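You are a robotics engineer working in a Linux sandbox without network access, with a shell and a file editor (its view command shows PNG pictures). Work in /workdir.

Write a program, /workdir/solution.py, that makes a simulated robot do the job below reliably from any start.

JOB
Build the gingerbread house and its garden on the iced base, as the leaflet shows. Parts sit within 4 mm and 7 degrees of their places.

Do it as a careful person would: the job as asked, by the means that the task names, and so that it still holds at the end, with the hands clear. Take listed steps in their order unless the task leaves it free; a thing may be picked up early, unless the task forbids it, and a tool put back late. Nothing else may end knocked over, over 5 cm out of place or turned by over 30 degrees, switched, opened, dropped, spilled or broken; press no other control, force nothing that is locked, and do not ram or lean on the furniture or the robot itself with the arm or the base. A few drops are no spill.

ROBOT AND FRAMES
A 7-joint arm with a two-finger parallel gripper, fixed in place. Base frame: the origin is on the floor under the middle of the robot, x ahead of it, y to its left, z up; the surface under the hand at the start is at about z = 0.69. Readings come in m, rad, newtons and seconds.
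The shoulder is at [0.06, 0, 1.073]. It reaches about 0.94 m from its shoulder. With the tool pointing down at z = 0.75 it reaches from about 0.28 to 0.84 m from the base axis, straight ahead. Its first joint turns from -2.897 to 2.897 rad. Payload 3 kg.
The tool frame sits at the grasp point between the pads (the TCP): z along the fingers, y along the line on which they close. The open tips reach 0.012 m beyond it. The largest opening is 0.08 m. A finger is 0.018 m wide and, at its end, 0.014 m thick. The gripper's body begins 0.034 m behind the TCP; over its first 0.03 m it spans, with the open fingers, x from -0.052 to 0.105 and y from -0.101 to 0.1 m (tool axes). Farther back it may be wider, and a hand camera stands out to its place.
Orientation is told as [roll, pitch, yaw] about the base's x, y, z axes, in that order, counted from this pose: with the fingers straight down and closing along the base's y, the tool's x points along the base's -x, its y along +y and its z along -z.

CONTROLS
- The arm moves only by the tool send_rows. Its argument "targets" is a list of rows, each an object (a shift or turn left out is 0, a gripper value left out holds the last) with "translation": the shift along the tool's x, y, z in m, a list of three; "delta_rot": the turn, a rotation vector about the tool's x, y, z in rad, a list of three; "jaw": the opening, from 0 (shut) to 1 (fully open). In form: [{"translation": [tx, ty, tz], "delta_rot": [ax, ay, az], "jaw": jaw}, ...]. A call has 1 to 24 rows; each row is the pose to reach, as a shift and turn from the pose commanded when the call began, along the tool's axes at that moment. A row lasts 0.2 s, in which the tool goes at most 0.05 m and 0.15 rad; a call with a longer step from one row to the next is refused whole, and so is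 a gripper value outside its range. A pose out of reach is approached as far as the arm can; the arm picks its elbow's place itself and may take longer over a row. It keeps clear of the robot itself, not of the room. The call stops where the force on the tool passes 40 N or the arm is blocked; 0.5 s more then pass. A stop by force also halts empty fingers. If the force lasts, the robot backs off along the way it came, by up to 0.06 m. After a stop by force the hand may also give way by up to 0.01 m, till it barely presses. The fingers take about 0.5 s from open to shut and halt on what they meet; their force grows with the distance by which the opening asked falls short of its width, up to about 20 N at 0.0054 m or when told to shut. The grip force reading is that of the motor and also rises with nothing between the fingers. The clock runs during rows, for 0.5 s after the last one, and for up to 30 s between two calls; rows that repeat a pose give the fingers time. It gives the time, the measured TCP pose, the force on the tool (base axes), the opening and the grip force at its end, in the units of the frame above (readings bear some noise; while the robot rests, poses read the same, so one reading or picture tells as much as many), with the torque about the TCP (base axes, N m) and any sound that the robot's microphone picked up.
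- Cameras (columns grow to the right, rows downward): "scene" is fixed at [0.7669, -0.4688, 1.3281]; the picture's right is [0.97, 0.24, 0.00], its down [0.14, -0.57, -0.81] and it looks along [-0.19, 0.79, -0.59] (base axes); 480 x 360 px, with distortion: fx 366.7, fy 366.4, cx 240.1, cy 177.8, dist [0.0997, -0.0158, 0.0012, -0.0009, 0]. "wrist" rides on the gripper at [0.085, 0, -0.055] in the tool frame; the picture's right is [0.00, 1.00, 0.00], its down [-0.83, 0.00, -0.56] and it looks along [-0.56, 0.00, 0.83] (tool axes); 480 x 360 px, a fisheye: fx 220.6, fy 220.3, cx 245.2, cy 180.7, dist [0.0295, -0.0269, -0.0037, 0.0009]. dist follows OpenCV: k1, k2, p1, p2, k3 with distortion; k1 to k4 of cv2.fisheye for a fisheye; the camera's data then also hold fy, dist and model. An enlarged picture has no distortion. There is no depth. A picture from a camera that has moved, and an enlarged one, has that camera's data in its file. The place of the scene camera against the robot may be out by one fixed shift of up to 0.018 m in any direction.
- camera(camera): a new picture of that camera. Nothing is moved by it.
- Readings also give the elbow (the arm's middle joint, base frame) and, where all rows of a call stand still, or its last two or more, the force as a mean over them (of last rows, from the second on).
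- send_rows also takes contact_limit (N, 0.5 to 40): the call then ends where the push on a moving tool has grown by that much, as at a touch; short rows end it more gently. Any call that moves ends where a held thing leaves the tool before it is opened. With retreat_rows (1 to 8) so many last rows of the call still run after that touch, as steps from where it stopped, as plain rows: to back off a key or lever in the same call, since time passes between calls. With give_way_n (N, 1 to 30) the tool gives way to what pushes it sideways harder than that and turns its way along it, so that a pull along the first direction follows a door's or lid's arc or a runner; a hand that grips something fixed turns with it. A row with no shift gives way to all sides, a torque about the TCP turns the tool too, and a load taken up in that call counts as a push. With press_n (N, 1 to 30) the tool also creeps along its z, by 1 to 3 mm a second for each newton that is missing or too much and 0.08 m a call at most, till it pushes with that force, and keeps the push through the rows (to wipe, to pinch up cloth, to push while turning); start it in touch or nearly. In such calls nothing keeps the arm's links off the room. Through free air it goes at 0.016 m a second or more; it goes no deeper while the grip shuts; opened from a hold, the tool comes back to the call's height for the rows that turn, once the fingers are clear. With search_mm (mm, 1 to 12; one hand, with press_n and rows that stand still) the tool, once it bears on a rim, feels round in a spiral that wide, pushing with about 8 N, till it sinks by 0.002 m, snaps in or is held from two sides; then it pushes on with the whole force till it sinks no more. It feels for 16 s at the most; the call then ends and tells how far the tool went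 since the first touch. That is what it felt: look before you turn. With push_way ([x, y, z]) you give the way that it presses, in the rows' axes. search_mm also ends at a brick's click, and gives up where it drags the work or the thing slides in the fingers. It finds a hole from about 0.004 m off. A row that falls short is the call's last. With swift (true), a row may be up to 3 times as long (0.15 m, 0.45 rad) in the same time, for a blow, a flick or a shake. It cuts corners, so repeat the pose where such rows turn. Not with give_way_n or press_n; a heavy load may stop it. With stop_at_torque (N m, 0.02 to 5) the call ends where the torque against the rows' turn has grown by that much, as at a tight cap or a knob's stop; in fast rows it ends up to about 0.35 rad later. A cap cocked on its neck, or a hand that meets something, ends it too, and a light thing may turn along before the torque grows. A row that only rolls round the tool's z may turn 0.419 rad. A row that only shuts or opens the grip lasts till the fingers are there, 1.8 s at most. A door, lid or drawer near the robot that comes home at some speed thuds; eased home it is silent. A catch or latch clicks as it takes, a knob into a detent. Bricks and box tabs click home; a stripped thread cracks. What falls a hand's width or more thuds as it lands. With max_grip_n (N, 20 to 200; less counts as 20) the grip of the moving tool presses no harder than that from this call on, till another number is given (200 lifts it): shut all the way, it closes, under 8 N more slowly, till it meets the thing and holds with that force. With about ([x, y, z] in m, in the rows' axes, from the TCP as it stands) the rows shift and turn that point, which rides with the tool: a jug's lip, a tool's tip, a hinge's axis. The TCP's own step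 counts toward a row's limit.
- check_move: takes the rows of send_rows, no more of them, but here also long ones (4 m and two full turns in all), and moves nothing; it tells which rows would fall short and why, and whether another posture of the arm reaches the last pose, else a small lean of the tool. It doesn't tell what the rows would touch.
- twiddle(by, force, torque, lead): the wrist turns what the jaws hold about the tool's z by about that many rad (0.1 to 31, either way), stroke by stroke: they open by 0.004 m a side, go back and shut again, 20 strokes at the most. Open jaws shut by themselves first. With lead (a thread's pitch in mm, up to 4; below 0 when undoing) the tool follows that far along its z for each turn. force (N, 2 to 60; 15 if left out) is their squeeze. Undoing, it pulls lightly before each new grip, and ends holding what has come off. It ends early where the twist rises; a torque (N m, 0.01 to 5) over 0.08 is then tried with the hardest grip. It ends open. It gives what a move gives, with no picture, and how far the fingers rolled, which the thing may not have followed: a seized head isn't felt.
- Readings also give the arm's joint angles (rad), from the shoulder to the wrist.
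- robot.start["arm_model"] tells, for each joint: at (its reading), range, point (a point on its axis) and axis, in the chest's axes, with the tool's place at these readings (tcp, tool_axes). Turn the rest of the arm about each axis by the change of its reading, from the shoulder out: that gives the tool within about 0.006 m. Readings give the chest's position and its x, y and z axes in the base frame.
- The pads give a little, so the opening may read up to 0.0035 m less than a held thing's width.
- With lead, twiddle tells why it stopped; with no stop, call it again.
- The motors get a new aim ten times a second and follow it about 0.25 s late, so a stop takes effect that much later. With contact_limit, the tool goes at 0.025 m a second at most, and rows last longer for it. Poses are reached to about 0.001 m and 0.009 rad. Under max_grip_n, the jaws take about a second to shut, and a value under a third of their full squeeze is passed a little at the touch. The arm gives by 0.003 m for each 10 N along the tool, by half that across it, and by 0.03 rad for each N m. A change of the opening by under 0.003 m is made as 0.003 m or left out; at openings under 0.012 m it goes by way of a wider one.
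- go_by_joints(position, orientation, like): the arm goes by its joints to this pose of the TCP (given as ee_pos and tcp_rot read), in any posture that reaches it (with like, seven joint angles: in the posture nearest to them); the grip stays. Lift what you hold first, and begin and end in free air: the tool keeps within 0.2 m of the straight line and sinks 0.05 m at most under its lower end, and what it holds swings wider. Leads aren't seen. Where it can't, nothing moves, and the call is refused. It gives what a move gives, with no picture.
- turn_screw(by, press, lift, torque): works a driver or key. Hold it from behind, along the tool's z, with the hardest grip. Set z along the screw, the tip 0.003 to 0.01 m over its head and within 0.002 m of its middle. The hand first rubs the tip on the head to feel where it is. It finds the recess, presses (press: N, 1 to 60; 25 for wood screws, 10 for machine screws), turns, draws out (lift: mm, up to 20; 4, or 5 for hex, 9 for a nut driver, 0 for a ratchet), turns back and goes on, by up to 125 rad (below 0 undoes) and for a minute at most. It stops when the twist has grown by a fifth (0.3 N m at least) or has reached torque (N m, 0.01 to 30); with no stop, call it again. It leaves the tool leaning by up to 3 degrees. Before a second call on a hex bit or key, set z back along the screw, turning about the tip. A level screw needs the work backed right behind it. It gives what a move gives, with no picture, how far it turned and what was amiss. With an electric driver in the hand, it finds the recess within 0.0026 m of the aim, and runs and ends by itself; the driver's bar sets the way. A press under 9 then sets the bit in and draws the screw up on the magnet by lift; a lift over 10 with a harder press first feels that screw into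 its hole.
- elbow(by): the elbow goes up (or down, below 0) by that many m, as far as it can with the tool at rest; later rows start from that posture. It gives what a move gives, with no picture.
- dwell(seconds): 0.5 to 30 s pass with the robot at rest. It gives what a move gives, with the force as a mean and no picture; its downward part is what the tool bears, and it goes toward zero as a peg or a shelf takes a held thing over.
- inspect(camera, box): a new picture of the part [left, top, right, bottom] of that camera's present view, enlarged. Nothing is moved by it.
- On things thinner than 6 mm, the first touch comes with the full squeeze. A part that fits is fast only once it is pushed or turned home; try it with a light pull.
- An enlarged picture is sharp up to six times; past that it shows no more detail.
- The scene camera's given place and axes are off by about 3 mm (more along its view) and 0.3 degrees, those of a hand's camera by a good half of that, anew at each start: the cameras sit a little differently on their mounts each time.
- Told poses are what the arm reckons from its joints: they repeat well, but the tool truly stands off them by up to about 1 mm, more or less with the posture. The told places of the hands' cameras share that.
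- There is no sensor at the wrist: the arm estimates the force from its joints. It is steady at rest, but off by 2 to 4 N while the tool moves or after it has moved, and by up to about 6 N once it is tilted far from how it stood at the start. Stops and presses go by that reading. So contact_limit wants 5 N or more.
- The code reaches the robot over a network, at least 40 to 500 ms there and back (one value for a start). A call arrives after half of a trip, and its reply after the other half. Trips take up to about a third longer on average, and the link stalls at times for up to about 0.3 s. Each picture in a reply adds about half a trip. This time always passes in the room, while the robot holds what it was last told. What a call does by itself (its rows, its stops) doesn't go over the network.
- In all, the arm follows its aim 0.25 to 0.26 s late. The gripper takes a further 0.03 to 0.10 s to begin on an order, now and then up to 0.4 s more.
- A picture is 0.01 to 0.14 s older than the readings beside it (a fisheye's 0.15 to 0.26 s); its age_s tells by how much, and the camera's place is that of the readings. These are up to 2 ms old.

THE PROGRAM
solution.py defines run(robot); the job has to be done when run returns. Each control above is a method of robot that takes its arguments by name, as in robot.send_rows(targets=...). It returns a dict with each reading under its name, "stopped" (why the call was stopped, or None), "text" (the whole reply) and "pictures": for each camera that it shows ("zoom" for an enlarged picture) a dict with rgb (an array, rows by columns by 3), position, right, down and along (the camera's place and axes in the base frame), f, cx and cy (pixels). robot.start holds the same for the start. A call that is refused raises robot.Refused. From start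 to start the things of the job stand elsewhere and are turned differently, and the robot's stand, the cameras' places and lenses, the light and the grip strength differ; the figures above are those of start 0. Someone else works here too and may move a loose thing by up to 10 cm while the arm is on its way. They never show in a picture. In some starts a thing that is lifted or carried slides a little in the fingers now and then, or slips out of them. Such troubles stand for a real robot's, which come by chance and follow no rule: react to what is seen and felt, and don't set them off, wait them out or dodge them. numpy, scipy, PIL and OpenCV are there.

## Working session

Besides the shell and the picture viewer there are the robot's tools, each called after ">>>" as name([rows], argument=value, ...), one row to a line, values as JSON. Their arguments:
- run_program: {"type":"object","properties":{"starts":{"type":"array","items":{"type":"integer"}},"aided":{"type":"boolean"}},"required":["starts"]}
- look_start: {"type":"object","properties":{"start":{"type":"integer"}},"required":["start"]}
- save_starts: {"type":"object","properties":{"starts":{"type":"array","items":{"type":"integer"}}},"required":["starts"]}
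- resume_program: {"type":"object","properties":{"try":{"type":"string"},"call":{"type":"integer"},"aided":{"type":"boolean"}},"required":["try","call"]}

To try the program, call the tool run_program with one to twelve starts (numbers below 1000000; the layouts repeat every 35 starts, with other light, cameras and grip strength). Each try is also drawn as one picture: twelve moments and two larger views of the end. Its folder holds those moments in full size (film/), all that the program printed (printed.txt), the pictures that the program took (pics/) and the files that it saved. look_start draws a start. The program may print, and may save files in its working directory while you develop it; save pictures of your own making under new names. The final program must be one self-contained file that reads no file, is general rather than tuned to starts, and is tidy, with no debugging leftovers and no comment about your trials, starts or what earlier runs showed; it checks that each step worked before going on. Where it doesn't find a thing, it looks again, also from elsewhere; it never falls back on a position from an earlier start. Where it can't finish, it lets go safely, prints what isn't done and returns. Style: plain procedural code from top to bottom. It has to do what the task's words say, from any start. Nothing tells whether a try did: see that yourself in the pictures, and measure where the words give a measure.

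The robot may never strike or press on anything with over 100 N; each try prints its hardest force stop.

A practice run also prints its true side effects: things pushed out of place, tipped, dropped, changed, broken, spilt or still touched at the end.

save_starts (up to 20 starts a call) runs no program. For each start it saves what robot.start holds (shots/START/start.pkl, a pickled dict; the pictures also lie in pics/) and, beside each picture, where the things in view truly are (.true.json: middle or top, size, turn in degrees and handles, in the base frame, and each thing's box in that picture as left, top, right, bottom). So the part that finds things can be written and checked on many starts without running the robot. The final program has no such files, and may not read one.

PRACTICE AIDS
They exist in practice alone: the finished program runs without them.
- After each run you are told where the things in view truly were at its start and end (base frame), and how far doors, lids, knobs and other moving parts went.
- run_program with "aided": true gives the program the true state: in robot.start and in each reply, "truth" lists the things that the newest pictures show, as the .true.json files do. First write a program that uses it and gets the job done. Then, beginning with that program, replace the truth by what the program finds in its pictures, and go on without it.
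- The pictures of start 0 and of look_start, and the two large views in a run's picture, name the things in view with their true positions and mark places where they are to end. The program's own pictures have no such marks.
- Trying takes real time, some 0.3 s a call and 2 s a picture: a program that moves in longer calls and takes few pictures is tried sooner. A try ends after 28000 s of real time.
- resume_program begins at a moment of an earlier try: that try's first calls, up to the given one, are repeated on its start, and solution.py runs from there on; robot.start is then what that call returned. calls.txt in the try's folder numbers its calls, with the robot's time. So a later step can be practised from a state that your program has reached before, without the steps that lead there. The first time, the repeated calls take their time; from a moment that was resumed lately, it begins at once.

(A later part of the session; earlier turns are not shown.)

```bash
cd /workdir && ls -la . src dev && wc -l src/*.py && cat mk.sh && cat src/a_core.py
```

```text
.:
total 112
drwxr-xr-x  8 agent agent  4096 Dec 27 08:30 .
drwxr-xr-x 22 root  root   4096 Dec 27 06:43 ..
drwxr-xr-x  3 agent agent  4096 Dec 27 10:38 dev
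-rw-r--r--  1 agent agent  1120 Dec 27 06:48 lay.py
-rwxr-xr-x  1 agent agent   482 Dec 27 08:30 mk.sh
-rw-r--r--  1 agent agent   566 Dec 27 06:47 mont.py
drwxr-xr-x  2 agent agent  4096 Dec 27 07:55 pics
drwxr-xr-x 43 agent agent  4096 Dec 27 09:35 runs
drwxr-xr-x 22 agent agent  4096 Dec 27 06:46 shots
-rw-r--r--  1 agent agent 62971 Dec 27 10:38 solution.py
drwxr-xr-x  2 agent agent  4096 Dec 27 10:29 src
drwxr-xr-x  3 agent agent  4096 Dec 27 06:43 start0

dev:
total 232
drwxr-xr-x 3 agent agent  4096 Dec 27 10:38 .
drwxr-xr-x 8 agent agent  4096 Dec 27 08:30 ..
-rw-r--r-- 1 agent agent   195 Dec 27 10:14 R13
-rw-r--r-- 1 agent agent  2444 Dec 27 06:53 head0.py
-rw-r--r-- 1 agent agent  2963 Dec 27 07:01 head1.py
-rw-r--r-- 1 agent agent  1218 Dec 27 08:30 kit.py
-rw-r--r-- 1 agent agent  2690 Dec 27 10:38 kp.py
-rw-r--r-- 1 agent agent   887 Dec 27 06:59 m1.py
-rw-r--r-- 1 agent agent  4000 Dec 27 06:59 m2.py
-rw-r--r-- 1 agent agent   906 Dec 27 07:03 m3.py
-rw-r--r-- 1 agent agent  1864 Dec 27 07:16 m4.py
-rw-r--r-- 1 agent agent  1144 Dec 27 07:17 m5.py
-rw-r--r-- 1 agent agent   386 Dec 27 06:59 off.py
-rw-r--r-- 1 agent agent  3708 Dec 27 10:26 parts0.pkl
-rw-r--r-- 1 agent agent  3503 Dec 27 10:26 parts1.pkl
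-rw-r--r-- 1 agent agent  3708 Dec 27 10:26 parts4.pkl
-rw-r--r-- 1 agent agent  3708 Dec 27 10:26 parts5.pkl
-rw-r--r-- 1 agent agent  3910 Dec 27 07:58 parts8.pkl
-rw-r--r-- 1 agent agent  3910 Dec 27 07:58 parts9.pkl
-rw-r--r-- 1 agent agent   834 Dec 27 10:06 show.py
-rw-r--r-- 1 agent agent   937 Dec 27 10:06 slips.py
-rw-r--r-- 1 agent agent 60928 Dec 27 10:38 sol.py
drwxr-xr-x 2 agent agent  4096 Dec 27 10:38 src_013b
-rw-r--r-- 1 agent agent   644 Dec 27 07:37 t1.py
-rw-r--r-- 1 agent agent  1017 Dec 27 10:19 t10.py
-rw-r--r-- 1 agent agent  1459 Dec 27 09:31 t11.py
-rw-r--r-- 1 agent agent   627 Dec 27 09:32 t12.py
-rw-r--r-- 1 agent agent  1012 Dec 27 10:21 t13.py
-rw-r--r-- 1 agent agent  1017 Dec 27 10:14 t14.py
-rw-r--r-- 1 agent agent  1378 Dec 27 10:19 t15.py
-rw-r--r-- 1 agent agent  1272 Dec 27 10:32 t16.py
-rw-r--r-- 1 agent agent   713 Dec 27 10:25 t17.py
-rw-r--r-- 1 agent agent  1025 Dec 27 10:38 t18.py
-rw-r--r-- 1 agent agent   810 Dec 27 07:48 t2.py
-rw-r--r-- 1 agent agent  1578 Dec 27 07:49 t3.py
-rw-r--r-- 1 agent agent  1310 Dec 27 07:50 t4.py
-rw-r--r-- 1 agent agent   904 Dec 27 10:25 t5.py
-rw-r--r-- 1 agent agent   692 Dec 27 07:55 t6.py
-rw-r--r-- 1 agent agent   470 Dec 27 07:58 t7.py
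-rw-r--r-- 1 agent agent   884 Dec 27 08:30 t8.py
-rw-r--r-- 1 agent agent  1102 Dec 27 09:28 t9.py
-rw-r--r-- 1 agent agent  2296 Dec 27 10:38 tail_log.py
-rw-r--r-- 1 agent agent  1504 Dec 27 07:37 tail_survey.py
-rw-r--r-- 1 agent agent   432 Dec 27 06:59 x19.npy

src:
total 84
drwxr-xr-x 2 agent agent  4096 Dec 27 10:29 .
drwxr-xr-x 8 agent agent  4096 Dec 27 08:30 ..
-rw-r--r-- 1 agent agent  2278 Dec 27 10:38 a_core.py
-rw-r--r-- 1 agent agent  9910 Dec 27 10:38 b_model.py
-rw-r--r-- 1 agent agent  6697 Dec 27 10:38 c_arm.py
-rw-r--r-- 1 agent agent  8331 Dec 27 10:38 d_base.py
-rw-r--r-- 1 agent agent 12151 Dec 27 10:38 e_find.py
-rw-r--r-- 1 agent agent  8895 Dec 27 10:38 f_plan.py
-rw-r--r-- 1 agent agent 12413 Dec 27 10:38 g_job.py
   78 src/a_core.py
  172 src/b_model.py
  150 src/c_arm.py
  161 src/d_base.py
  217 src/e_find.py
  167 src/f_plan.py
  281 src/g_job.py
 1226 total
#!/bin/bash
cd /workdir; cat src/*.py dev/tail_log.py > solution.py; cat src/*.py > dev/sol.py; cat >> dev/sol.py <<'X'
np.set_printoptions(suppress=True, linewidth=200, legacy='1.25')
def note(*a):
    if STATE.get('verbose'): print(*a)
def small(T):
    return np.r_[T[:3, 3].round(2), (1e3 * Rotation.from_matrix(T[:3, :3]).as_rotvec()).round(0)]
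def keep(*a,**k): pass
X
python3 -m pyflakes solution.py 2>/dev/null; python3 -c "import ast;ast.parse(open('solution.py').read())"
"""Builds the gingerbread house and its garden on the iced base, in the leaflet's order.

Lengths are in mm, angles in degrees. A pose is a 4 x 4 matrix in the robot's base frame. A spot is a pose of the
tool with its closing line level, written as (x, y, z, yaw, tilt). The house frame lies on the icing in the middle
of the house, with x to the right and y to the back.
"""
from functools import cache

import cv2
import numpy as np
from numpy.lib.stride_tricks import sliding_window_view
from numpy.linalg import inv, norm
from scipy.ndimage import map_coordinates
from scipy.optimize import least_squares
from scipy.spatial.transform import Rotation

STATE = {}


# ---------------------------------------------------------------- poses

def shift(x, y, z):
    pose = np.eye(4)
    pose[:3, 3] = x, y, z
    return pose


def turn(axes, degrees):
    pose = np.eye(4)
    pose[:3, :3] = Rotation.from_euler(axes, degrees, degrees=True).as_matrix()
    return pose


def nudge(motion):
    """The pose of a small motion, given as a shift in mm and a turn in mrad."""
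    pose = shift(*motion[:3])
    pose[:3, :3] = Rotation.from_rotvec(np.asarray(motion[3:6]) / 1000).as_matrix()
    return pose


def apply(pose, points):
    return np.asarray(points) @ pose[:3, :3].T + pose[:3, 3]


def angle_between(one, other):
    return np.degrees(Rotation.from_matrix(one[:3, :3].T @ other[:3, :3]).magnitude())


def heading(pose):
    return np.degrees(np.arctan2(pose[1, 0], pose[0, 0]))


FINGERS_DOWN = turn('y', 180)
SHOULDER = np.array([60., 0., 1073.])


def bearing(position):
    return np.degrees(np.arctan2(position[1] - SHOULDER[1], position[0] - SHOULDER[0]))


def pose_of(spot):
    return shift(*spot[:3]) @ turn('ZY', spot[3:]) @ FINGERS_DOWN


def spot_of(pose):
    """The nearest spot, with its yaw counted so that the last joint gets there without passing its stop."""
    yaw = np.degrees(np.arctan2(-pose[0, 1], pose[1, 1]))
    level = turn('z', -yaw) @ pose @ FINGERS_DOWN
    lowest = bearing(pose[:3, 3]) - 135
    return np.r_[pose[:3, 3], lowest + (yaw - lowest) % 360, np.degrees(np.arctan2(level[0, 2], level[2, 2]))]


def moved(spot, offset):
    return spot + np.r_[offset, 0, 0]


def at_height(spot, z):
    return np.r_[spot[:2], z, spot[3:]]
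```

```bash
cd /workdir && cat src/b_model.py src/c_arm.py
```

```text
# ---------------------------------------------------------------- the kit and the hand

ICING_HEIGHT = 720.
MAT = -18.
PLATE_X, PLATE_Y = (-130, 130), (-135, 65)
SLOTS = [(0, 45, 68.1, 8.2), (0, -45, 68.1, 8.2), (-44, 0, 8.2, 54.1), (44, 0, 8.2, 54.1), (0, -55.5, 22.2, 6.2),
         (-100, 15, 28.2, 6.2), (100, 15, 28.2, 6.2), (-90, -118, 40.2, 6.2), (90, -118, 40.2, 6.2)]
HOLES = [(-36, -118, 10.4), (36, -118, 10.4), (-95, -65, 18.7), (0, -90, 18.7), (95, -65, 18.7)]


def grid(xs, ys, z):
    return np.stack(np.broadcast_arrays(np.asarray(xs)[None, :], np.asarray(ys)[:, None], z), -1).astype(float)


def shape(half, thickness=None, plane=np.eye(4), sunk=-np.inf):
    """A flat piece of some thickness, or else a round one, from the right half of its outline in the x-z plane.

    It has faces, points all over it, points on its edges with the ways along them, and points within and just
    around its outline. Edges that lie as low as it is sunk in its holder are left out.
    """
    outline = np.array(half + [(-x, z) for x, z in half[::-1] if x], np.float32)
    reach = np.abs(outline).max() + 9
    flat = grid(np.arange(-reach, reach, 3), np.arange(-reach, reach, 3), 0).reshape(-1, 3)[:, [0, 2, 1]]
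    depth = np.array([cv2.pointPolygonTest(outline, (x, z), True) for x, _, z in flat])
    if thickness:
        loops = [np.insert(outline, 1, y, axis=1) for y in (-thickness / 2, thickness / 2)]
        sides = [flat[depth > 0] + [0, y, 0] for y in (-thickness / 2, thickness / 2)]
    else:
        around = np.arange(24) * np.pi / 12
        loops, sides = [np.c_[r * np.cos(around), r * np.sin(around), z + 0 * around] for r, z in half], []
    faces = [loops[0], loops[-1]] + [np.array([one[i - 1], one[i], other[i], other[i - 1]])
                                     for one, other in zip(loops, loops[1:]) for i in range(len(one))]
    lines = [np.linspace(face[i - 1], face[i], 2 * int(norm(face[i] - face[i - 1]) / 1.5) + 3)
             for face in faces for i in range(len(face))]
    edges = np.vstack([np.c_[line[1::2], line[2::2] - line[1::2]] for line in lines])
    edges, skin = [points[np.unique((points[:, :3] / cell).round(), axis=0, return_index=True)[1]]
                   for points, cell in ((edges, .7), (np.vstack([*faces, edges[:, :3], *sides]), 2))]
    edges = edges[edges[:, 2] > sunk]
    return {'faces': [apply(plane, face) for face in faces], 'skin': apply(plane, skin), 'round': not thickness,
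            'edges': apply(plane, edges[:, :3]), 'along': edges[:, 3:] @ plane[:3, :3].T,
            'within': apply(plane, flat[depth > 1]), 'around': apply(plane, flat[(-8 < depth) & (depth < -2.5)])}


def joined(main, extra):
    """A shape of two pieces, which is recognised by the main one."""
    return dict(main, faces=main['faces'] + extra['faces'], skin=np.vstack([main['skin'], extra['skin']]))


GUMDROP = [(8.6, 0), (8.6, 25), (6.8, 29)]
SHAPES = {
    'gable': shape([(33.5, 0), (33.5, 13), (47.5, 13), (47.5, 50), (62, 57), (66.7, 61.5), (63.7, 64.7), (58, 60.5),
                    (0, 118.5)], 7, sunk=10),
    'wall': shape([(26.5, 0), (26.5, 13), (39.4, 13), (39.4, 67.6)], 7.2, sunk=10),
    'door': shape([(10.9, 0), (10.9, 13), (14, 13), (14, 44), (12.1, 51), (7, 56.1), (0, 58)], 6, sunk=10),
    'fence': shape([(19.8, 0), (19.8, 13), (30, 13), (30, 35.5), (22.5, 43), (15, 35.5), (7.5, 43), (0, 35.5)], 6, sunk=10),
    'tree foot': shape([(13.9, 0), (13.9, 13), (26, 13), (26, 17), (18.3, 34.5), (21.5, 35.3), (13.3, 53), (15.4, 54),
                        (9, 67), (3.6, 67), (3.6, 39)], 6, sunk=10),
    'tree top': shape([(3.6, 26), (3.6, 2), (5.4, 0), (25.8, 0), (25.8, 4), (18.3, 21.5), (21.4, 22.3), (13.2, 39.5),
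                       (15.4, 41), (0, 74)], 6, sunk=10),
    'roof panel': joined(shape([(39.5, -58.5), (39.5, 58.5)], 7.2, shift(0, 0, 4) @ turn('x', 90)),
                         shape([(8, 8), (8, 24)], 22)),
    'ridge stick': shape([(5.8, -54), (5.8, 54)], None, shift(0, 0, 8) @ turn('zy', [90, 90])),
    'post': joined(shape([(5, 54), (7.5, 57), (7.5, 67), (5, 70)]), shape([(4.75, 0), (4.75, 54)])),
    'red gumdrop': shape(GUMDROP),
    'yellow gumdrop': shape(GUMDROP),
    'purple gumdrop': shape(GUMDROP),
}
KINDS = list(SHAPES)
for held_kind, half_length in {'gable': 42, 'wall': 35, 'door': 19, 'fence': 28, 'tree foot': 22, 'tree top': 34,
                               'post': 14}.items():
    SHAPES[held_kind + ' holder'] = shape([(half_length, 0), (half_length, 10)], 26)

# Ranges of log(red / green), log(blue / green) and log(brightness), all against the icing.
COLOURS = {
    'gingerbread': ((.31, .85), (-1.3, -.19), (-2, .4)),
    'chocolate': ((.02, .36), (-.26, .1), (-2.6, -.85)),
    'green': ((-2, -.39), (-1.2, -.22), (-2, .4)),
    'red': ((.6, 3), (-.22, .25), (-2, .5)),
    'yellow': ((-.08, .42), (-3, -.62), (-1.8, .6)),
    'purple': ((.08, 1), (.3, 2), (-2, .4)),
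    'pink': ((.45, 3), (-.3, .6), (-2, .6)),
    'pale red': ((.18, 3), (-.13, .25), (-.9, .6)),
    'mat': ((-.36, -.12), (-.2, .06), (-1, .3)),
}
COLOUR_OF = {'gable': 'gingerbread', 'wall': 'gingerbread', 'fence': 'gingerbread', 'roof panel': 'gingerbread',
             'door': 'chocolate', 'tree foot': 'green', 'tree top': 'green', 'post': 'green', 'ridge stick': 'pale red',
             'red gumdrop': 'red', 'yellow gumdrop': 'yellow', 'purple gumdrop': 'purple', 'mat': 'mat'}

# The leaflet's steps: each part, its kind and its place in the house frame.
STEPS = [
    ('heart gable', 'gable', shift(0, 45, -13)),
    ('window gable', 'gable', shift(0, -45, -13)),
    ('left wall', 'wall', shift(-44, 0, -13) @ turn('z', 90)),
    ('right wall', 'wall', shift(44, 0, -13) @ turn('z', 90)),
    ('door', 'door', shift(0, -55.5, -13)),
    ('left tree foot', 'tree foot', shift(-100, 15, -13)),
    ('right tree foot', 'tree foot', shift(100, 15, -13)),
    ('left tree top', 'tree top', shift(-100, 15, 0) @ turn('z', 90)),
    ('right tree top', 'tree top', shift(100, 15, 0) @ turn('z', 90)),
    ('left roof panel', 'roof panel', shift(0, 0, 106) @ turn('y', -45) @ shift(-42, 0, 0)),
    ('right roof panel', 'roof panel', shift(0, 0, 106) @ turn('y', 45) @ shift(42, 0, 0)),
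    ('ridge stick', 'ridge stick', shift(0, 0, 103.7) @ turn('z', 90)),
    ('red gumdrop', 'red gumdrop', shift(-95, -65, -13)),
    ('yellow gumdrop', 'yellow gumdrop', shift(0, -90, -13)),
    ('purple gumdrop', 'purple gumdrop', shift(95, -65, -13)),
    ('left post', 'post', shift(-36, -118, -13)),
    ('right post', 'post', shift(36, -118, -13)),
    ('left fence', 'fence', shift(-90, -118, -13)),
    ('right fence', 'fence', shift(90, -118, -13)),
]

# The ways to hold a kind: the width between the pads, the frame in which the fingers close along y, the heights of
# the grasp point and its offsets along the pads in that frame (the best ones first), and the tilts of the hand.
FACES, EDGES, ENDS = np.eye(4), turn('z', 90), shift(0, 0, 34) @ turn('zy', [90, 90])
UPRIGHT, SLANTED = (0, 12, 22, 30, 38, 46), (39, 61, 35, 43, 57)
GRIPS = {
    'gable': [(8, FACES, (95, 100), (0,), UPRIGHT)],
    'wall': [(8, FACES, (52, 56, 60), (0, 8), UPRIGHT), (8, FACES, (54,), (26,), (45, 38, 52)),
             (68, ENDS, (14,), (12.5,), SLANTED)],
    'door': [(28, EDGES, (38,), (9, 11), UPRIGHT), (28, EDGES, (38,), (13,), SLANTED)],
    'fence': [(6, FACES, (31, 34), (0, 8, 15), UPRIGHT), (60, EDGES, (30, 32), (13,), SLANTED)],
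    'tree foot': [(6, FACES, (44, 48), (0, 5), UPRIGHT), (43, EDGES, (36,), (13,), SLANTED)],
    'tree top': [(6, FACES, (60, 63), (0,), UPRIGHT), (31, EDGES, (43,), (13,), SLANTED)],
    'roof panel': [(22, FACES, (24, 26), (0,), (0, 15))],
    'ridge stick': [(12, FACES, (16,), (0, 12), (0,))],
    'post': [(15, FACES, (64, 67), (0, 3, 6), UPRIGHT), (15, FACES, (63,), (8.5,), SLANTED)],
    'gumdrop': [(17, FACES, (27, 29), (0,), UPRIGHT), (17, FACES, (27, 29), (8,), SLANTED)],
}
# How a kind is put in, as heights above its seat: where it may first meet something, below which it is caught, and
# where it is let go.
IN_SLOT, IN_HOLDER = (13, 8.5, -1), (10, 6, -1)
SEATING = {'gable': IN_SLOT, 'wall': IN_SLOT, 'door': IN_SLOT, 'fence': IN_SLOT, 'tree foot': IN_SLOT,
           'tree top': (54, 23, 9), 'roof panel': (8, 25, 0), 'ridge stick': (8, 25, 4), 'post': IN_SLOT,
           'gumdrop': (13, 8.5, 2)}
for sweet in ('red gumdrop', 'yellow gumdrop', 'purple gumdrop'):
    GRIPS[sweet], SEATING[sweet] = GRIPS['gumdrop'], SEATING['gumdrop']
FEELING = [(0, 0), (0, 1.3), (0, -1.3), (2, 0), (-2, 0), (0, 2.6), (0, -2.6), (2, 1.5), (-2, -1.5), (2, -1.5),
           (-2, 1.5), (4, 0), (-4, 0)]
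BACK_OFF = 35


def hand_boxes(gap):
    """The hand as boxes (x, y, z from; x, y, z to) in the tool's frame; the first four are the fingers."""
    fingers = [(-9, gap / 2, -20, 9, gap / 2 + 15, 12), (-10.5, gap / 2 + 3, -34, 10.5, gap / 2 + 26, -12)]
    fingers += [(x0, -y1, z0, x1, -y0, z1) for x0, y0, z0, x1, y1, z1 in fingers]
    return np.array(fingers + [(-18.5, -101, -50, 18.5, 101, -34), (-23, -101, -75, 23, 101, -50),
                               (-30, -101, -112, 30, 101, -75), (-52, -17, -83, -20, 17, -46),
                               (76, -14, -84, 111, 14, -50), (20, -10, -98, 90, 10, -70),
                               (-50, -50, -260, 50, 50, -112)], float)


def box_corners(box):
    return np.array([(x, y, z) for x in box[0::3] for y in box[1::3] for z in box[2::3]])


def faces_of(thing):
    return [apply(thing['pose'], face) for face in SHAPES[thing['kind']]['faces']]


def skin_of(thing):
    return apply(thing['pose'], SHAPES[thing['kind']]['skin'])


def box_around(thing, margin=5):
    body = SHAPES[thing['kind']]['skin']
    return apply(thing['pose'], box_corners(np.r_[body.min(0) - margin, body.max(0) + margin]))


def others_than(part):
    return [other for other in STATE['parts'] if other is not part]


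# ---------------------------------------------------------------- moving the arm

def tool():
    reading = STATE['reading']
    return shift(*1000 * np.array(reading['ee_pos'])) @ turn('xyz', np.degrees(reading['tcp_rot'])) @ FINGERS_DOWN


def opening():
    return 1000 * STATE['reading']['width']


def as_rows(poses):
    rows = []
    for pose in poses:
        step = inv(STATE['aim']) @ pose
        rows.append({'translation': (step[:3, 3] / 1000).tolist(),
                     'delta_rot': Rotation.from_matrix(step[:3, :3]).as_rotvec().tolist()})
    return rows


def cut_up(spots, stride, swing):
    """The way through the spots, in steps of at most stride mm and swing degrees."""
    way = [spots[0]]
    for spot in spots[1:]:
        leg = spot - way[-1]
        count = max(1, int(np.ceil(max(norm(leg[:3]) / stride, norm(leg[3:]) / swing))))
        way += list(np.linspace(way[-1], spot, count + 1)[1:])
    return way[1:]


def go(*spots, stride=44, gap=None, **options):
    """Moves through the spots, with the jaws going to the gap if one is given. False if the tool was stopped."""
    way = [pose_of(spot) for spot in cut_up([spot_of(STATE['aim']), *spots], stride, 7.5)]
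    for first in range(0, len(way), 24):
        poses = way[first:first + 24]
        rows = as_rows(poses)
        if gap is not None:
            rows = [dict(row, jaw=min(gap / 80, 1.)) for row in rows]
        STATE['reading'] = STATE['robot'].send_rows(targets=rows, **options)
        STATE['aim'] = poses[-1]
        astray = norm(tool()[:3, 3] - poses[-1][:3, 3]) > 6 or angle_between(tool(), poses[-1]) > 2
        if STATE['reading']['stopped'] or astray or 'out of reach' in STATE['reading']['text']:
            STATE['aim'] = tool()
        if STATE['reading']['stopped'] or astray:
            return False
    return True


def go_up(height, **options):
    return go(moved(spot_of(STATE['aim']), (0, 0, height)), **options)


def set_jaws(gap, rows, **options):
    STATE['reading'] = STATE['robot'].send_rows(targets=[{'jaw': min(gap / 80, 1.)}] * rows, **options)


def reachable(*spots):
    """Asks the robot whether it can pass through the spots from where it stands."""
    way = [spot_of(STATE['aim'])]
    for spot in cut_up([*way, *spots], 600, 80):
        way += [spot] if norm(spot - way[-1]) > 1 else []
    try:
        reply = STATE['robot'].check_move(targets=as_rows([pose_of(spot) for spot in way[1:] or way]))
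    except STATE['robot'].Refused:
        return False
    return not reply.get('would fall short')


def posture(spot):
    """With the elbow up: the wrist's distance from the shoulder, and how far the hand is bent down from the forearm.

    The arm is straight at 720 mm and folded up at about 250 mm; the wrist meets its stop at -33 degrees.
    """
    pose = pose_of(spot)
    flange, fingers = apply(pose, [0, 0, -207]) - SHOULDER, pose[:3, 2]
    across = flange - flange @ fingers * fingers
    wrist = flange - 88 * across / norm(across)
    reach, out = norm(wrist), wrist[:2] / norm(wrist[:2])
    forearm = np.arccos(min(1, (reach ** 2 + 393 ** 2 - 327 ** 2) / (786 * reach))) - np.arcsin(wrist[2] / reach)
    return reach, np.degrees(np.arctan2(-fingers[2], fingers[:2] @ out) - forearm) - 12


def unwind(always=False):
    """Raises the elbow; an arm that has got twisted first goes to a plain posture high above the table."""
    joints = STATE['reading']['joint angles']
    if always or abs(joints[2]) > 1 or abs(joints[4]) > 1.4 or joints[5] < -.1:
        go(at_height(spot_of(STATE['aim']), 1060))
        note('unwind', np.round(joints, 2), tool()[:3, 3].round(), STATE['reading']['joint angles'])
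        direction = bearing(tool()[:3, 3])
        position = SHOULDER + apply(turn('z', direction), [420, 0, 0])
        try:
            STATE['reading'] = STATE['robot'].go_by_joints(
                position=(position / 1000).tolist(), orientation=[0, 0, np.radians(direction + 45)],
                like=[np.radians(direction), 0, 0, 2.2, 0, .9, -.8])
            STATE['aim'] = tool()
        except STATE['robot'].Refused:
            note('REFUSED go_by_joints')
            go(np.r_[position, spot_of(STATE['aim'])[3:]])
        note('unwound', tool()[:3, 3].round(), STATE['reading']['joint angles'])
    STATE['reading'] = STATE['robot'].elbow(by=.3)


# ---------------------------------------------------------------- cameras

def as_view(picture, camera):
    pose = shift(*1000 * np.array(picture['position']))
    pose[:3, :3] = Rotation.from_matrix(np.array([picture['right'], picture['down'], picture['along']]).T).as_matrix()
    return dict(picture, pose=pose, camera=camera, tool=tool(), gap=opening())


def project(view, points):
    """The pixels of points; those behind the camera land far outside the picture."""
    seen = apply(inv(view['pose'] @ STATE['mount'][view['camera']]), points)
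    flat = seen[..., :2] / np.maximum(seen[..., 2:], 1e-3)
    radius = norm(flat, axis=-1, keepdims=True) + 1e-9
    if view.get('model') == 'fisheye':
        angle = np.arctan(radius)
        flat = flat / radius * angle * np.polyval([*view['dist'][::-1], 1], angle ** 2)
    elif view.get('dist') is not None:
        flat = flat * np.polyval([view['dist'][1], view['dist'][0], 1], np.minimum(radius, 1) ** 2)
    return flat * [view['f'], view.get('fy', view['f'])] + [view['cx'], view['cy']]


def sample(image, pixels, outside=0.):
    pixels = pixels.clip(-9, 999).astype(np.float32)
    return cv2.remap(image, pixels[..., 0], pixels[..., 1], cv2.INTER_LINEAR, borderValue=outside)


def photo(camera='wrist'):
    return as_view(STATE['robot'].camera(camera=camera)['pictures'][camera], camera)


def close_up(points):
    """An enlarged picture of the wrist camera that shows the points, or the whole picture if they are out of view."""
    view = as_view(STATE['robot'].start['pictures']['wrist'], 'wrist')
    pixels = project(dict(view, pose=tool() @ STATE['wrist camera']), points)
    middle, half = (pixels.min(0) + pixels.max(0)) / 2, max(40, .55 * np.ptp(pixels, axis=0).max() + 5)
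    box = np.r_[middle - half, middle + half].clip(0, [480, 360, 480, 360]).round().astype(int)
    if min(box[2:] - box[:2]) < 30:
        return photo()
    return as_view(STATE['robot'].inspect(camera='wrist', box=box.tolist())['pictures']['zoom'], 'wrist')


def viewpoint(point, yaw, tilt, distance, above=0):
    """The spot from which the wrist camera sees a point at a distance, some degrees above the picture's middle."""
    pose = pose_of([0, 0, 0, yaw, tilt])
    ahead = apply(pose @ STATE['wrist camera'] @ turn('x', above), [0, 0, distance])
    return spot_of(shift(*(point - ahead)) @ pose)
```

```bash
cd /workdir && cat src/d_base.py src/e_find.py
```

```text
# ---------------------------------------------------------------- the iced base

def base_rims():
    """Points on the rims of the icing, around its slots, its holes and itself, and the ways onto the icing there."""
    rims = []
    for x, y, length, width, step in [(*slot, 2) for slot in SLOTS] + [(0, -35, 260, 200, 8)]:
        for side in (-1, 1):
            way = side if step == 2 else -side
            rims += [(x + t - length / 2, y + side * width / 2, 0, 0, way, 0) for t in np.arange(2, length - 1.9, step)]
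            rims += [(x + side * length / 2, y + t - width / 2, 0, way, 0, 0) for t in np.arange(2, width - 1.9, step)]
    for x, y, diameter in HOLES:
        for a in np.arange(20) * np.pi / 10:
            rims.append((x + diameter / 2 * np.cos(a), y + diameter / 2 * np.sin(a), 0, np.cos(a), np.sin(a), 0))
    return np.array(rims)[:, :3], np.array(rims)[:, 3:]


def base_corners(house):
    return apply(house, [(x, y, 0) for x in PLATE_X for y in PLATE_Y])


def detail(image):
    return cv2.GaussianBlur(image, (0, 0), .7) - cv2.GaussianBlur(image, (0, 0), 3)


def match_base(view):
    """The best match of the base's pattern in a picture laid flat on the table: its score and house frame."""
    xs, ys, near = np.arange(-400, 1000, 4.), np.arange(-1000, 1000, 4.), np.arange(-160, 161, 4.)
    flat = detail(sample(view['rgb'].min(2).astype(np.float32), project(view, grid(xs, ys, ICING_HEIGHT)), 100.))
    flat /= np.sqrt(cv2.GaussianBlur(flat ** 2, (0, 0), 15) + 9)
    x, y, _ = np.moveaxis(grid(np.arange(-200., 201), np.arange(-200., 201), 0), -1, 0)
    icing = np.where((PLATE_X[0] < x) & (x < PLATE_X[1]) & (PLATE_Y[0] < y) & (y < PLATE_Y[1]), 1, .6)
    for a, b, length, width in SLOTS:
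        icing[(abs(x - a) < length / 2) & (abs(y - b) < width / 2)] = 0
    for a, b, diameter in HOLES:
        icing[np.hypot(x - a, y - b) < diameter / 2] = 0
    icing = cv2.GaussianBlur(icing.astype(np.float32), (0, 0), 1.5)
    best = (0, None)
    for yaw in range(0, 360, 3):
        pattern = detail(sample(icing, apply(turn('z', -yaw), grid(near, near, 0))[..., :2] + [200, 165], .6))
        _, score, _, (column, row) = cv2.minMaxLoc(cv2.filter2D(flat, -1, pattern / norm(pattern) / 65))
        if score > best[0]:
            best = score, shift(xs[column], ys[row], ICING_HEIGHT) @ turn('z', yaw) @ shift(0, 35, 0)
    return best


def find_edges(image, pixels, outward, reach):
    """Where the image falls off along the outward lines through the pixels, and by how much."""
    steps = np.arange(-reach - 2.5, reach + 2.51, .5)
    lines = pixels[:, None] + steps[:, None] * outward[:, None]
    profile = map_coordinates(image, [lines[..., 1], lines[..., 0]], order=1, cval=np.nan)
    fall, steps = np.nan_to_num(profile[:, :-10] - profile[:, 10:]), steps[5:-5]
    peak = (fall * (1 - .3 * np.abs(steps) / reach)).argmax(1)
    height = fall[np.arange(len(fall)), peak]
    weight = np.maximum(fall - height[:, None] / 2, 0) * (np.abs(steps - steps[peak, None]) < 4) + 1e-9
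    offset = (weight * steps).sum(1) / weight.sum(1)
    return pixels + offset[:, None] * outward, height


def fit_base(view, house, reaches, slack):
    """Fits the house frame to the rims in one picture; also gives how many rim points agree, and how many show."""
    points, outward = base_rims()
    mask = open_view(view).copy()
    for part in STATE['parts']:
        mask &= 1 - cv2.dilate(covered_by(view, part), np.ones((7, 7)))
    shown = sample(mask, project(view, apply(house, points))[None])[0] > 0
    if shown.sum() < 20:
        return house, 0, shown.sum()
    points, outward, values = points[shown], outward[shown], np.zeros(6)
    darkness = -np.log(view['rgb'].min(2) + 60.)

    def pixels(values, step=0):
        return project(view, apply(house @ nudge(values * slack), points + step))

    def misses(values):
        return np.r_[((pixels(values) - edges) * across).sum(1)[height > .18], values]

    for reach in reaches:
        across = (pixels(values, np.cross(outward, [0, 0, .1])) - pixels(values))[:, ::-1] * [1, -1]
        across *= (np.sign((across * (pixels(values, .1 * outward) - pixels(values))).sum(1))
                   / (norm(across, axis=1) + 1e-9))[:, None]
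        edges, height = find_edges(darkness, pixels(values), across, reach)
        values = least_squares(misses, values, loss='soft_l1', f_scale=max(.4, reach / 8)).x
    return house @ nudge(values * slack), (np.abs(misses(values)[:-6]) < 1).sum(), len(points)


def find_base():
    """Finds the base roughly, sweeping the hand over the table if the first pictures do not show it."""
    views = [as_view(picture, camera) for camera, picture in STATE['robot'].start['pictures'].items()]
    start = bearing(tool()[:3, 3])
    for direction in sorted(range(-105, 106, 35), key=lambda direction: abs(direction - start)):
        score, house = max((match_base(view) for view in views), key=lambda match: match[0])
        if score > .6:
            return house
        go(at_height(spot_of(STATE['aim']), 1080))
        for step in np.linspace(bearing(tool()[:3, 3]), direction, 6)[1:]:
            go(np.r_[apply(turn('z', step), [400, 0, 0]) + SHOULDER, step, 0])
        views = [photo(), photo('scene')]
    return None


def calibrate(house):
    """Looks at the base from several sides, to measure it and the wrist camera's mount. False if that fails."""
    sightings = []
    for swing, tilt, distance in ((0, 10, 300), (-80, 0, 280), (-80, 10, 160), (-30, 35, 230), (40, -10, 300),
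                                  (110, 10, 280), (100, 10, 160)):
        middle = apply(house, [0, -35, 0])
        spot = viewpoint(middle, bearing(middle) + swing, tilt, distance, 20)
        if not (reachable(spot) and go(spot, spot, spot, gap=80)):
            continue
        if not sightings:
            house = match_base(photo())[1]
        view = close_up(base_corners(house))
        seen, agreeing, _ = fit_base(view, house, (12, 8, 5, 3, 2), np.array([20, 20, 20, 20, 20, 50]))
        if agreeing > len(base_rims()[0]) / 2:
            house = shift(*seen[:3, 3]) @ turn('z', heading(seen))
            STATE['white']['wrist'] = icing_colour(view, seen)
            sightings.append((view['pose'], inv(view['pose']) @ seen))
    if len(sightings) < 3:
        return False

    def misses(values):
        errors = [inv(camera @ nudge(values[6:])) @ house @ nudge(values[:6]) @ inv(seen) for camera, seen in sightings]
        return np.concatenate([np.r_[error[:3, 3] / .3, Rotation.from_matrix(error[:3, :3]).as_rotvec() / .0015]
                               for error in errors] + [values / [20, 20, 20, .5, .5, 50, 1.5, 1.5, 1.5, 3, 3, 3]])

    values = least_squares(misses, np.zeros(12)).x
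    STATE['house'], STATE['mount']['wrist'] = house @ nudge(values[:6]), nudge(values[6:])
    return True


def icing_colour(view, house):
    icing = grid(np.linspace(*PLATE_X, 20)[1:-1], np.linspace(*PLATE_Y, 20)[1:-1], 0)
    return np.median(sample(view['rgb'], project(view, apply(house, icing))), axis=(0, 1))


def base_shift(view):
    """The house frame as a picture shows it, and how far the base's corners have gone; endless if it is not there."""
    house, agreeing, shown = fit_base(view, STATE['house'], (10, 6, 4, 2), np.array([5, 5, 0, 0, 0, 20]))
    note('base', small(inv(STATE['house']) @ house), agreeing, shown)
    if shown < 60:
        return STATE['house'], 0
    gone = norm(base_corners(house) - base_corners(STATE['house']), axis=1).max()
    return house, gone if agreeing > .45 * shown else np.inf


def follow_base(view):
    """Follows the base, with all that stands on it, if a picture from above shows that it has been shifted."""
    house, gone = base_shift(view)
    if gone > 8:
        score, house = match_base(photo())
        view = close_up(base_corners(house))
        house, agreeing, shown = fit_base(view, house, (12, 8, 5, 3, 2), np.array([20, 20, 0, 0, 0, 50]))
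        note('base sought', score, small(inv(STATE['house']) @ house), agreeing, shown)
        house[2, 3], gone = STATE['house'][2, 3], gone if agreeing > max(60, .6 * shown) else 0
    if gone > 1.5:
        STATE['house'] = house
        for part in STATE['parts']:
            if part['place'] is not None:
                part['pose'] = house @ part['place']


# ---------------------------------------------------------------- finding the parts

STANDING, LYING = (5, 5, 0, 0, 0, 200), (4, 4, 3, 80, 80, 150)


def has_colour(view, colour):
    """How much each pixel has a colour, from 0 to 1."""
    if colour not in view:
        logs = np.log((cv2.GaussianBlur(view['rgb'], (0, 0), .6) + 8.) / (STATE['white'][view['camera']] + 8.))
        features = logs[..., 0] - logs[..., 1], logs[..., 2] - logs[..., 1], logs.max(2)
        depth = np.min([np.minimum(f - low, high - f) for f, (low, high) in zip(features, COLOURS[colour])], 0)
        view[colour] = (depth / .14 + .5).clip(0, 1).astype(np.float32)
    return view[colour]


def likeness(view, kind, distance):
    """How much each pixel has the colour of a kind of thing, with stripes and thin lines of icing filled in."""
    size = 2 * int((5 if kind == 'ridge stick' else 1.6) * view['f'] / distance) + 3
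    return cv2.morphologyEx(has_colour(view, COLOUR_OF[kind]), cv2.MORPH_CLOSE,
                            cv2.getStructuringElement(cv2.MORPH_ELLIPSE, (size, size)))


def silhouette(view, faces):
    mask = np.zeros(view['rgb'].shape[:2], np.uint8)
    ends = np.cumsum([len(face) for face in faces])[:-1]
    for pixels in np.split(project(view, np.vstack(faces)).clip(-3000, 3000), ends):
        cv2.fillPoly(mask, [(pixels * 16).astype(np.int32)], 1, shift=4)
    return mask


def open_view(view):
    """The pixels of a picture that neither the hand nor the rim of the lens covers."""
    if 'open' not in view:
        mask = (cv2.blur(view['rgb'].max(2), (7, 7)) > 15).astype(np.uint8)
        for box in hand_boxes(view['gap'])[:5 if view['camera'] == 'wrist' else None]:
            corners = box_corners(box)
            lines = np.linspace(corners[:, None], corners[None], 7).reshape(-1, 3)
            pixels = project(view, apply(view['tool'], lines)).clip(-3000, 3000)
            cv2.fillConvexPoly(mask, cv2.convexHull(pixels.astype(np.int32)), 0)
        view['open'] = cv2.erode(mask, np.ones((7, 7)))
    return view['open']


def covered_by(view, thing):
    return cv2.dilate(silhouette(view, faces_of(thing)), np.ones((3, 3)))


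def colour_volume(views, kind, cells):
    """For cells in the house frame, how much the pictures agree on a kind's colour where nothing known explains it."""
    volume = np.zeros(cells.shape[:3], np.float32)
    images = [np.dstack([view['free'] * likeness(view, kind, 250), view['free']]) for view in views]
    for level in range(len(cells)):
        sums = sum(view['nearness'][level][..., None] * sample(image, view['pixels'][level])
                   for view, image in zip(views, images))
        volume[level] = (sums[..., 0] / np.maximum(sums[..., 1], .4)) ** 2
    return volume


def rests(kind, fallen):
    """The ways in which a kind rests in the house frame, about the middle of what it is recognised by."""
    if not fallen:
        return [shift(0, 0, MAT)]
    body, middle = SHAPES[kind]['skin'], SHAPES[kind]['within'].mean(0)
    if kind in ('roof panel', 'ridge stick'):
        return [shift(0, 0, floor - body[:, 2].min()) for floor in (MAT, 0)]
    return [shift(0, 0, floor + body[:, 1].max()) @ turn('x', 90) @ shift(*-middle) for floor in (MAT, MAT + 6, 0)]


def candidates(volume, cells, kind, rest):
    """The places where a part that rests in some way fits the colour volume best, as (score, pose)."""
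    templates, floor = [], cells[0, 0, 0]
    for name in ('within', 'around'):
        points = apply(rest, SHAPES[kind][name]) - [0, 0, floor[2]]
        if np.ptp(points[:, 2]) > 20:
            points = points[(abs((points[:, 2] + 3) % 6 - 3) <= 1.5) & (points[:, 2] > 8)]
        templates.append(points[::len(points) // 150 + 1])
    core = templates[0][norm(templates[0][:, :2], axis=1) < 9]
    column = volume[np.unique((core[:, 2] / 6).round().astype(int))].mean(0)
    seeds = np.argwhere(cv2.dilate(column, np.ones((5, 5))) > .3)
    scores = []
    for yaw in range(0, 180 if rest[2, 2] > .5 else 360, 5):
        means = []
        for points in templates:
            x, y, z = (apply(turn('z', yaw), points) / [3, 3, 6]).round().astype(int).T
            means.append(volume.take(np.ravel_multi_index((z.clip(0), seeds[:, :1] + y, seeds[:, 1:] + x), volume.shape,
                                                          mode='clip')).mean(1))
        scores.append(means[0] - means[1])
    best, yaws, found = np.max(scores, 0), 5 * np.argmax(scores, 0), []
    while len(found) < 4 and best.max(initial=0) > .2:
        i = best.argmax()
        found.append((best[i], STATE['house'] @ shift(*cells[0][tuple(seeds[i])][:2], 0) @ turn('z', yaws[i]) @ rest))
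        best[norm(seeds - seeds[i], axis=1) < 9] = 0
    return found


def find_outline(view, image, pixels, outward, reach, scale):
    """Where, along the outward lines through the pixels, a contrast ends a stretch of the part's colour.

    The reach is in mm, the scale in pixels for each mm. Also tells on which lines there is such a place.
    """
    step = max(scale / 5, .5)
    steps = step * np.arange(-int(reach * scale / step) - 10, int(reach * scale / step) + 11)
    lines = pixels[:, None] + steps[:, None] * outward[:, None]
    like, logs = sample(image, lines), np.log(sample(view['rgb'], lines) + 8.)
    windows = sliding_window_view(like, 7, axis=1)
    ends = windows[:, :-10].max(2) - .7 * windows[:, 10:].mean(2)
    contrast = norm(logs[:, 10:-6] - logs[:, 6:-10], axis=2)
    steps = steps[8:-8]
    rating = ends * np.minimum(contrast, .8) ** .5 * (1 - .3 * np.abs(steps) / steps[-1]) + contrast / 20
    rows, peak = np.arange(len(lines)), rating.argmax(1)
    near = np.abs(steps - steps[peak, None]) < 3.5 * step
    weight = np.maximum(contrast - (contrast * near).max(1, keepdims=True) / 2, 0) * near + 1e-9
    offset = (weight * steps).sum(1) / weight.sum(1)
    return pixels + offset[:, None] * outward, (ends[rows, peak] > .5) & (contrast[rows, peak] > .1)


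def clear_view(view, kind, others):
    """The pixels where an outline can be trusted: not on the hand, nor on something else of the same colour."""
    faces = [face for other in others if COLOUR_OF[other['kind']] == COLOUR_OF[kind] for face in faces_of(other)]
    if COLOUR_OF[kind] == 'gingerbread':
        corners = base_corners(STATE['house'])[[0, 1, 3, 2, 0]]
        rim = np.vstack([np.linspace(one, other, 9) for one, other in zip(corners, corners[1:])])
        faces += [np.array([one, other, other + [0, 0, MAT], one + [0, 0, MAT]]) for one, other in zip(rim, rim[1:])]
    return open_view(view) & (1 - cv2.dilate(silhouette(view, faces), np.ones((11, 11))) if faces else 1)


def outline_pairs(view, image, mask, model, pose, reach, scale):
    """The points on a part's outline that have an edge near them in a picture, those edges and the ways outward.

    Also gives how many points of the outline show.
    """
    body = silhouette(view, [apply(pose, face) for face in model['faces']]).astype(np.float32)
    body = cv2.GaussianBlur(body, (0, 0), 1.5)
    pixels = project(view, apply(pose, model['edges']))
    slope = np.stack([sample(cv2.Sobel(body, -1, 1 - i, i), pixels[None])[0] for i in (0, 1)], 1)
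    across = (project(view, apply(pose, model['edges'] + model['along'])) - pixels)[:, ::-1] * [1, -1]
    across /= norm(across, axis=1, keepdims=True) + 1e-9
    rise = (slope * across).sum(1)
    shown = (abs(rise) > np.maximum(1, .8 * norm(slope, axis=1))) & (sample(body, pixels[None])[0] < .75)
    shown &= sample(mask, pixels[None])[0] > 0
    outward = -across[shown] * np.sign(rise[shown, None])
    if not shown.any():
        return model['edges'][shown], outward, outward, 0
    edges, good = find_outline(view, image, pixels[shown], outward, reach, scale)
    good &= sample(mask, edges[None])[0] > 0
    return model['edges'][shown][good], edges[good], outward[good], shown.sum()


def fit_part(views, kind, pose, slack, reaches, others):
    """Fits a part's pose to its outline in the pictures, searching as far as the reaches, in mm.

    The slack tells how far it may shift (mm) and turn (mrad) about its middle, along the robot's axes. Also gives
    the share of the visible outline that agrees, and the number of points on that outline.
    """
    model, values = SHAPES[kind], np.zeros(7)
    middle = shift(*apply(pose, model['within'].mean(0)))
    distances = [norm(middle[:3, 3] - view['pose'][:3, 3]) for view in views]
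    scales = [view['f'] / distance for view, distance in zip(views, distances)]
    images = [likeness(view, kind, distance) for view, distance in zip(views, distances)]
    masks = [clear_view(view, kind, others) for view in views]

    def trial(values):
        return middle @ nudge(values[:6] * slack) @ inv(middle) @ pose

    def misses(values):
        at, bloat = trial(values), values[6] / 2
        return np.concatenate([((project(view, apply(at, points)) - edges) * outward).sum(1) + bloat
                               for view, (points, edges, outward, _) in zip(views, found)] + [2 * values])

    for reach in reaches:
        found = [outline_pairs(view, image, mask, model, trial(values), reach, scale)
                 for view, image, mask, scale in zip(views, images, masks, scales)]
        values = least_squares(misses, values, loss='soft_l1', f_scale=max(.7, .5 * np.mean(scales))).x
    agreeing = (np.abs(misses(values)[:-7]) < max(1.5, .8 * np.mean(scales))).sum()
    shown = sum(entry[3] for entry in found)
    return trial(values), agreeing / (shown + 1), shown


def search(views, wanted, fallen):
    """Looks for parts of the wanted kinds, the large ones first, and adds them to the known parts."""
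    cells = np.stack([grid(np.arange(-480, 480, 3.), np.arange(-270, 190, 3.), MAT + z) for z in range(3, 125, 6)])
    cells = cells.astype(np.float32)
    for view in views:
        layers = (apply(STATE['house'], layer) for layer in cells)
        view['pixels'], view['nearness'] = zip(*[
            (project(view, layer).clip(-9, 999).astype(np.float16),
             ((250 / norm(layer - view['pose'][:3, 3], axis=-1).clip(50)) ** 3).astype(np.float16)) for layer in layers])
        view['free'] = open_view(view).astype(np.float32)
        for thing in STATE['parts'] + STATE['holders']:
            view['free'] *= 1 - covered_by(view, thing)
    if 'mat' not in STATE:
        mat = cv2.erode((colour_volume(views, 'mat', cells[:1])[0] > .5).astype(np.uint8), np.ones((5, 5)))
        STATE['mat'] = cv2.convexHull(cells[0][mat > 0][:, :2])
    for kind in [kind for kind in KINDS if kind in wanted]:
        volume, rated = colour_volume(views, kind, cells), []
        for lying in (False, True)[:1 + fallen]:
            for score, pose in [found for rest in rests(kind, lying) for found in candidates(volume, cells, kind, rest)]:
                if cv2.pointPolygonTest(STATE['mat'], tuple((inv(STATE['house']) @ pose)[:2, 3]), True) < -15:
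                    score /= 3
                nearest = sorted(views, key=lambda view: norm(view['pose'][:3, 3] - pose[:3, 3]))[:4]
                slack, reaches = (LYING, (6, 4, 2)) if lying else ((3, 3, 0, 0, 0, 15), (4, 2))
                pose, share, _ = fit_part(nearest, kind, pose, slack, reaches, STATE['parts'])
                part = {'kind': kind, 'pose': pose, 'place': None, 'fallen': lying}
                rated.append((score * share, part, nearest))
        note(kind, [round(r[0], 2) for r in rated])
        missing = wanted.count(kind)
        for rating, part, nearest in sorted(rated, key=lambda entry: -entry[0]):
            apart = all(norm(skin_of(part).mean(0) - skin_of(other).mean(0)) > 16 for other in STATE['parts'])
            if missing and rating > .15 and apart:
                missing -= 1
                middle = apply(part['pose'], grid(np.arange(-20, 21.), np.arange(40, 90.), 0)[..., [0, 2, 1]])
                part['pink'] = max(sample(has_colour(view, 'pink'), project(view, middle)).mean() for view in nearest)
                STATE['parts'].append(part)
                for view in views:
                    view['free'] *= 1 - covered_by(view, part)
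```

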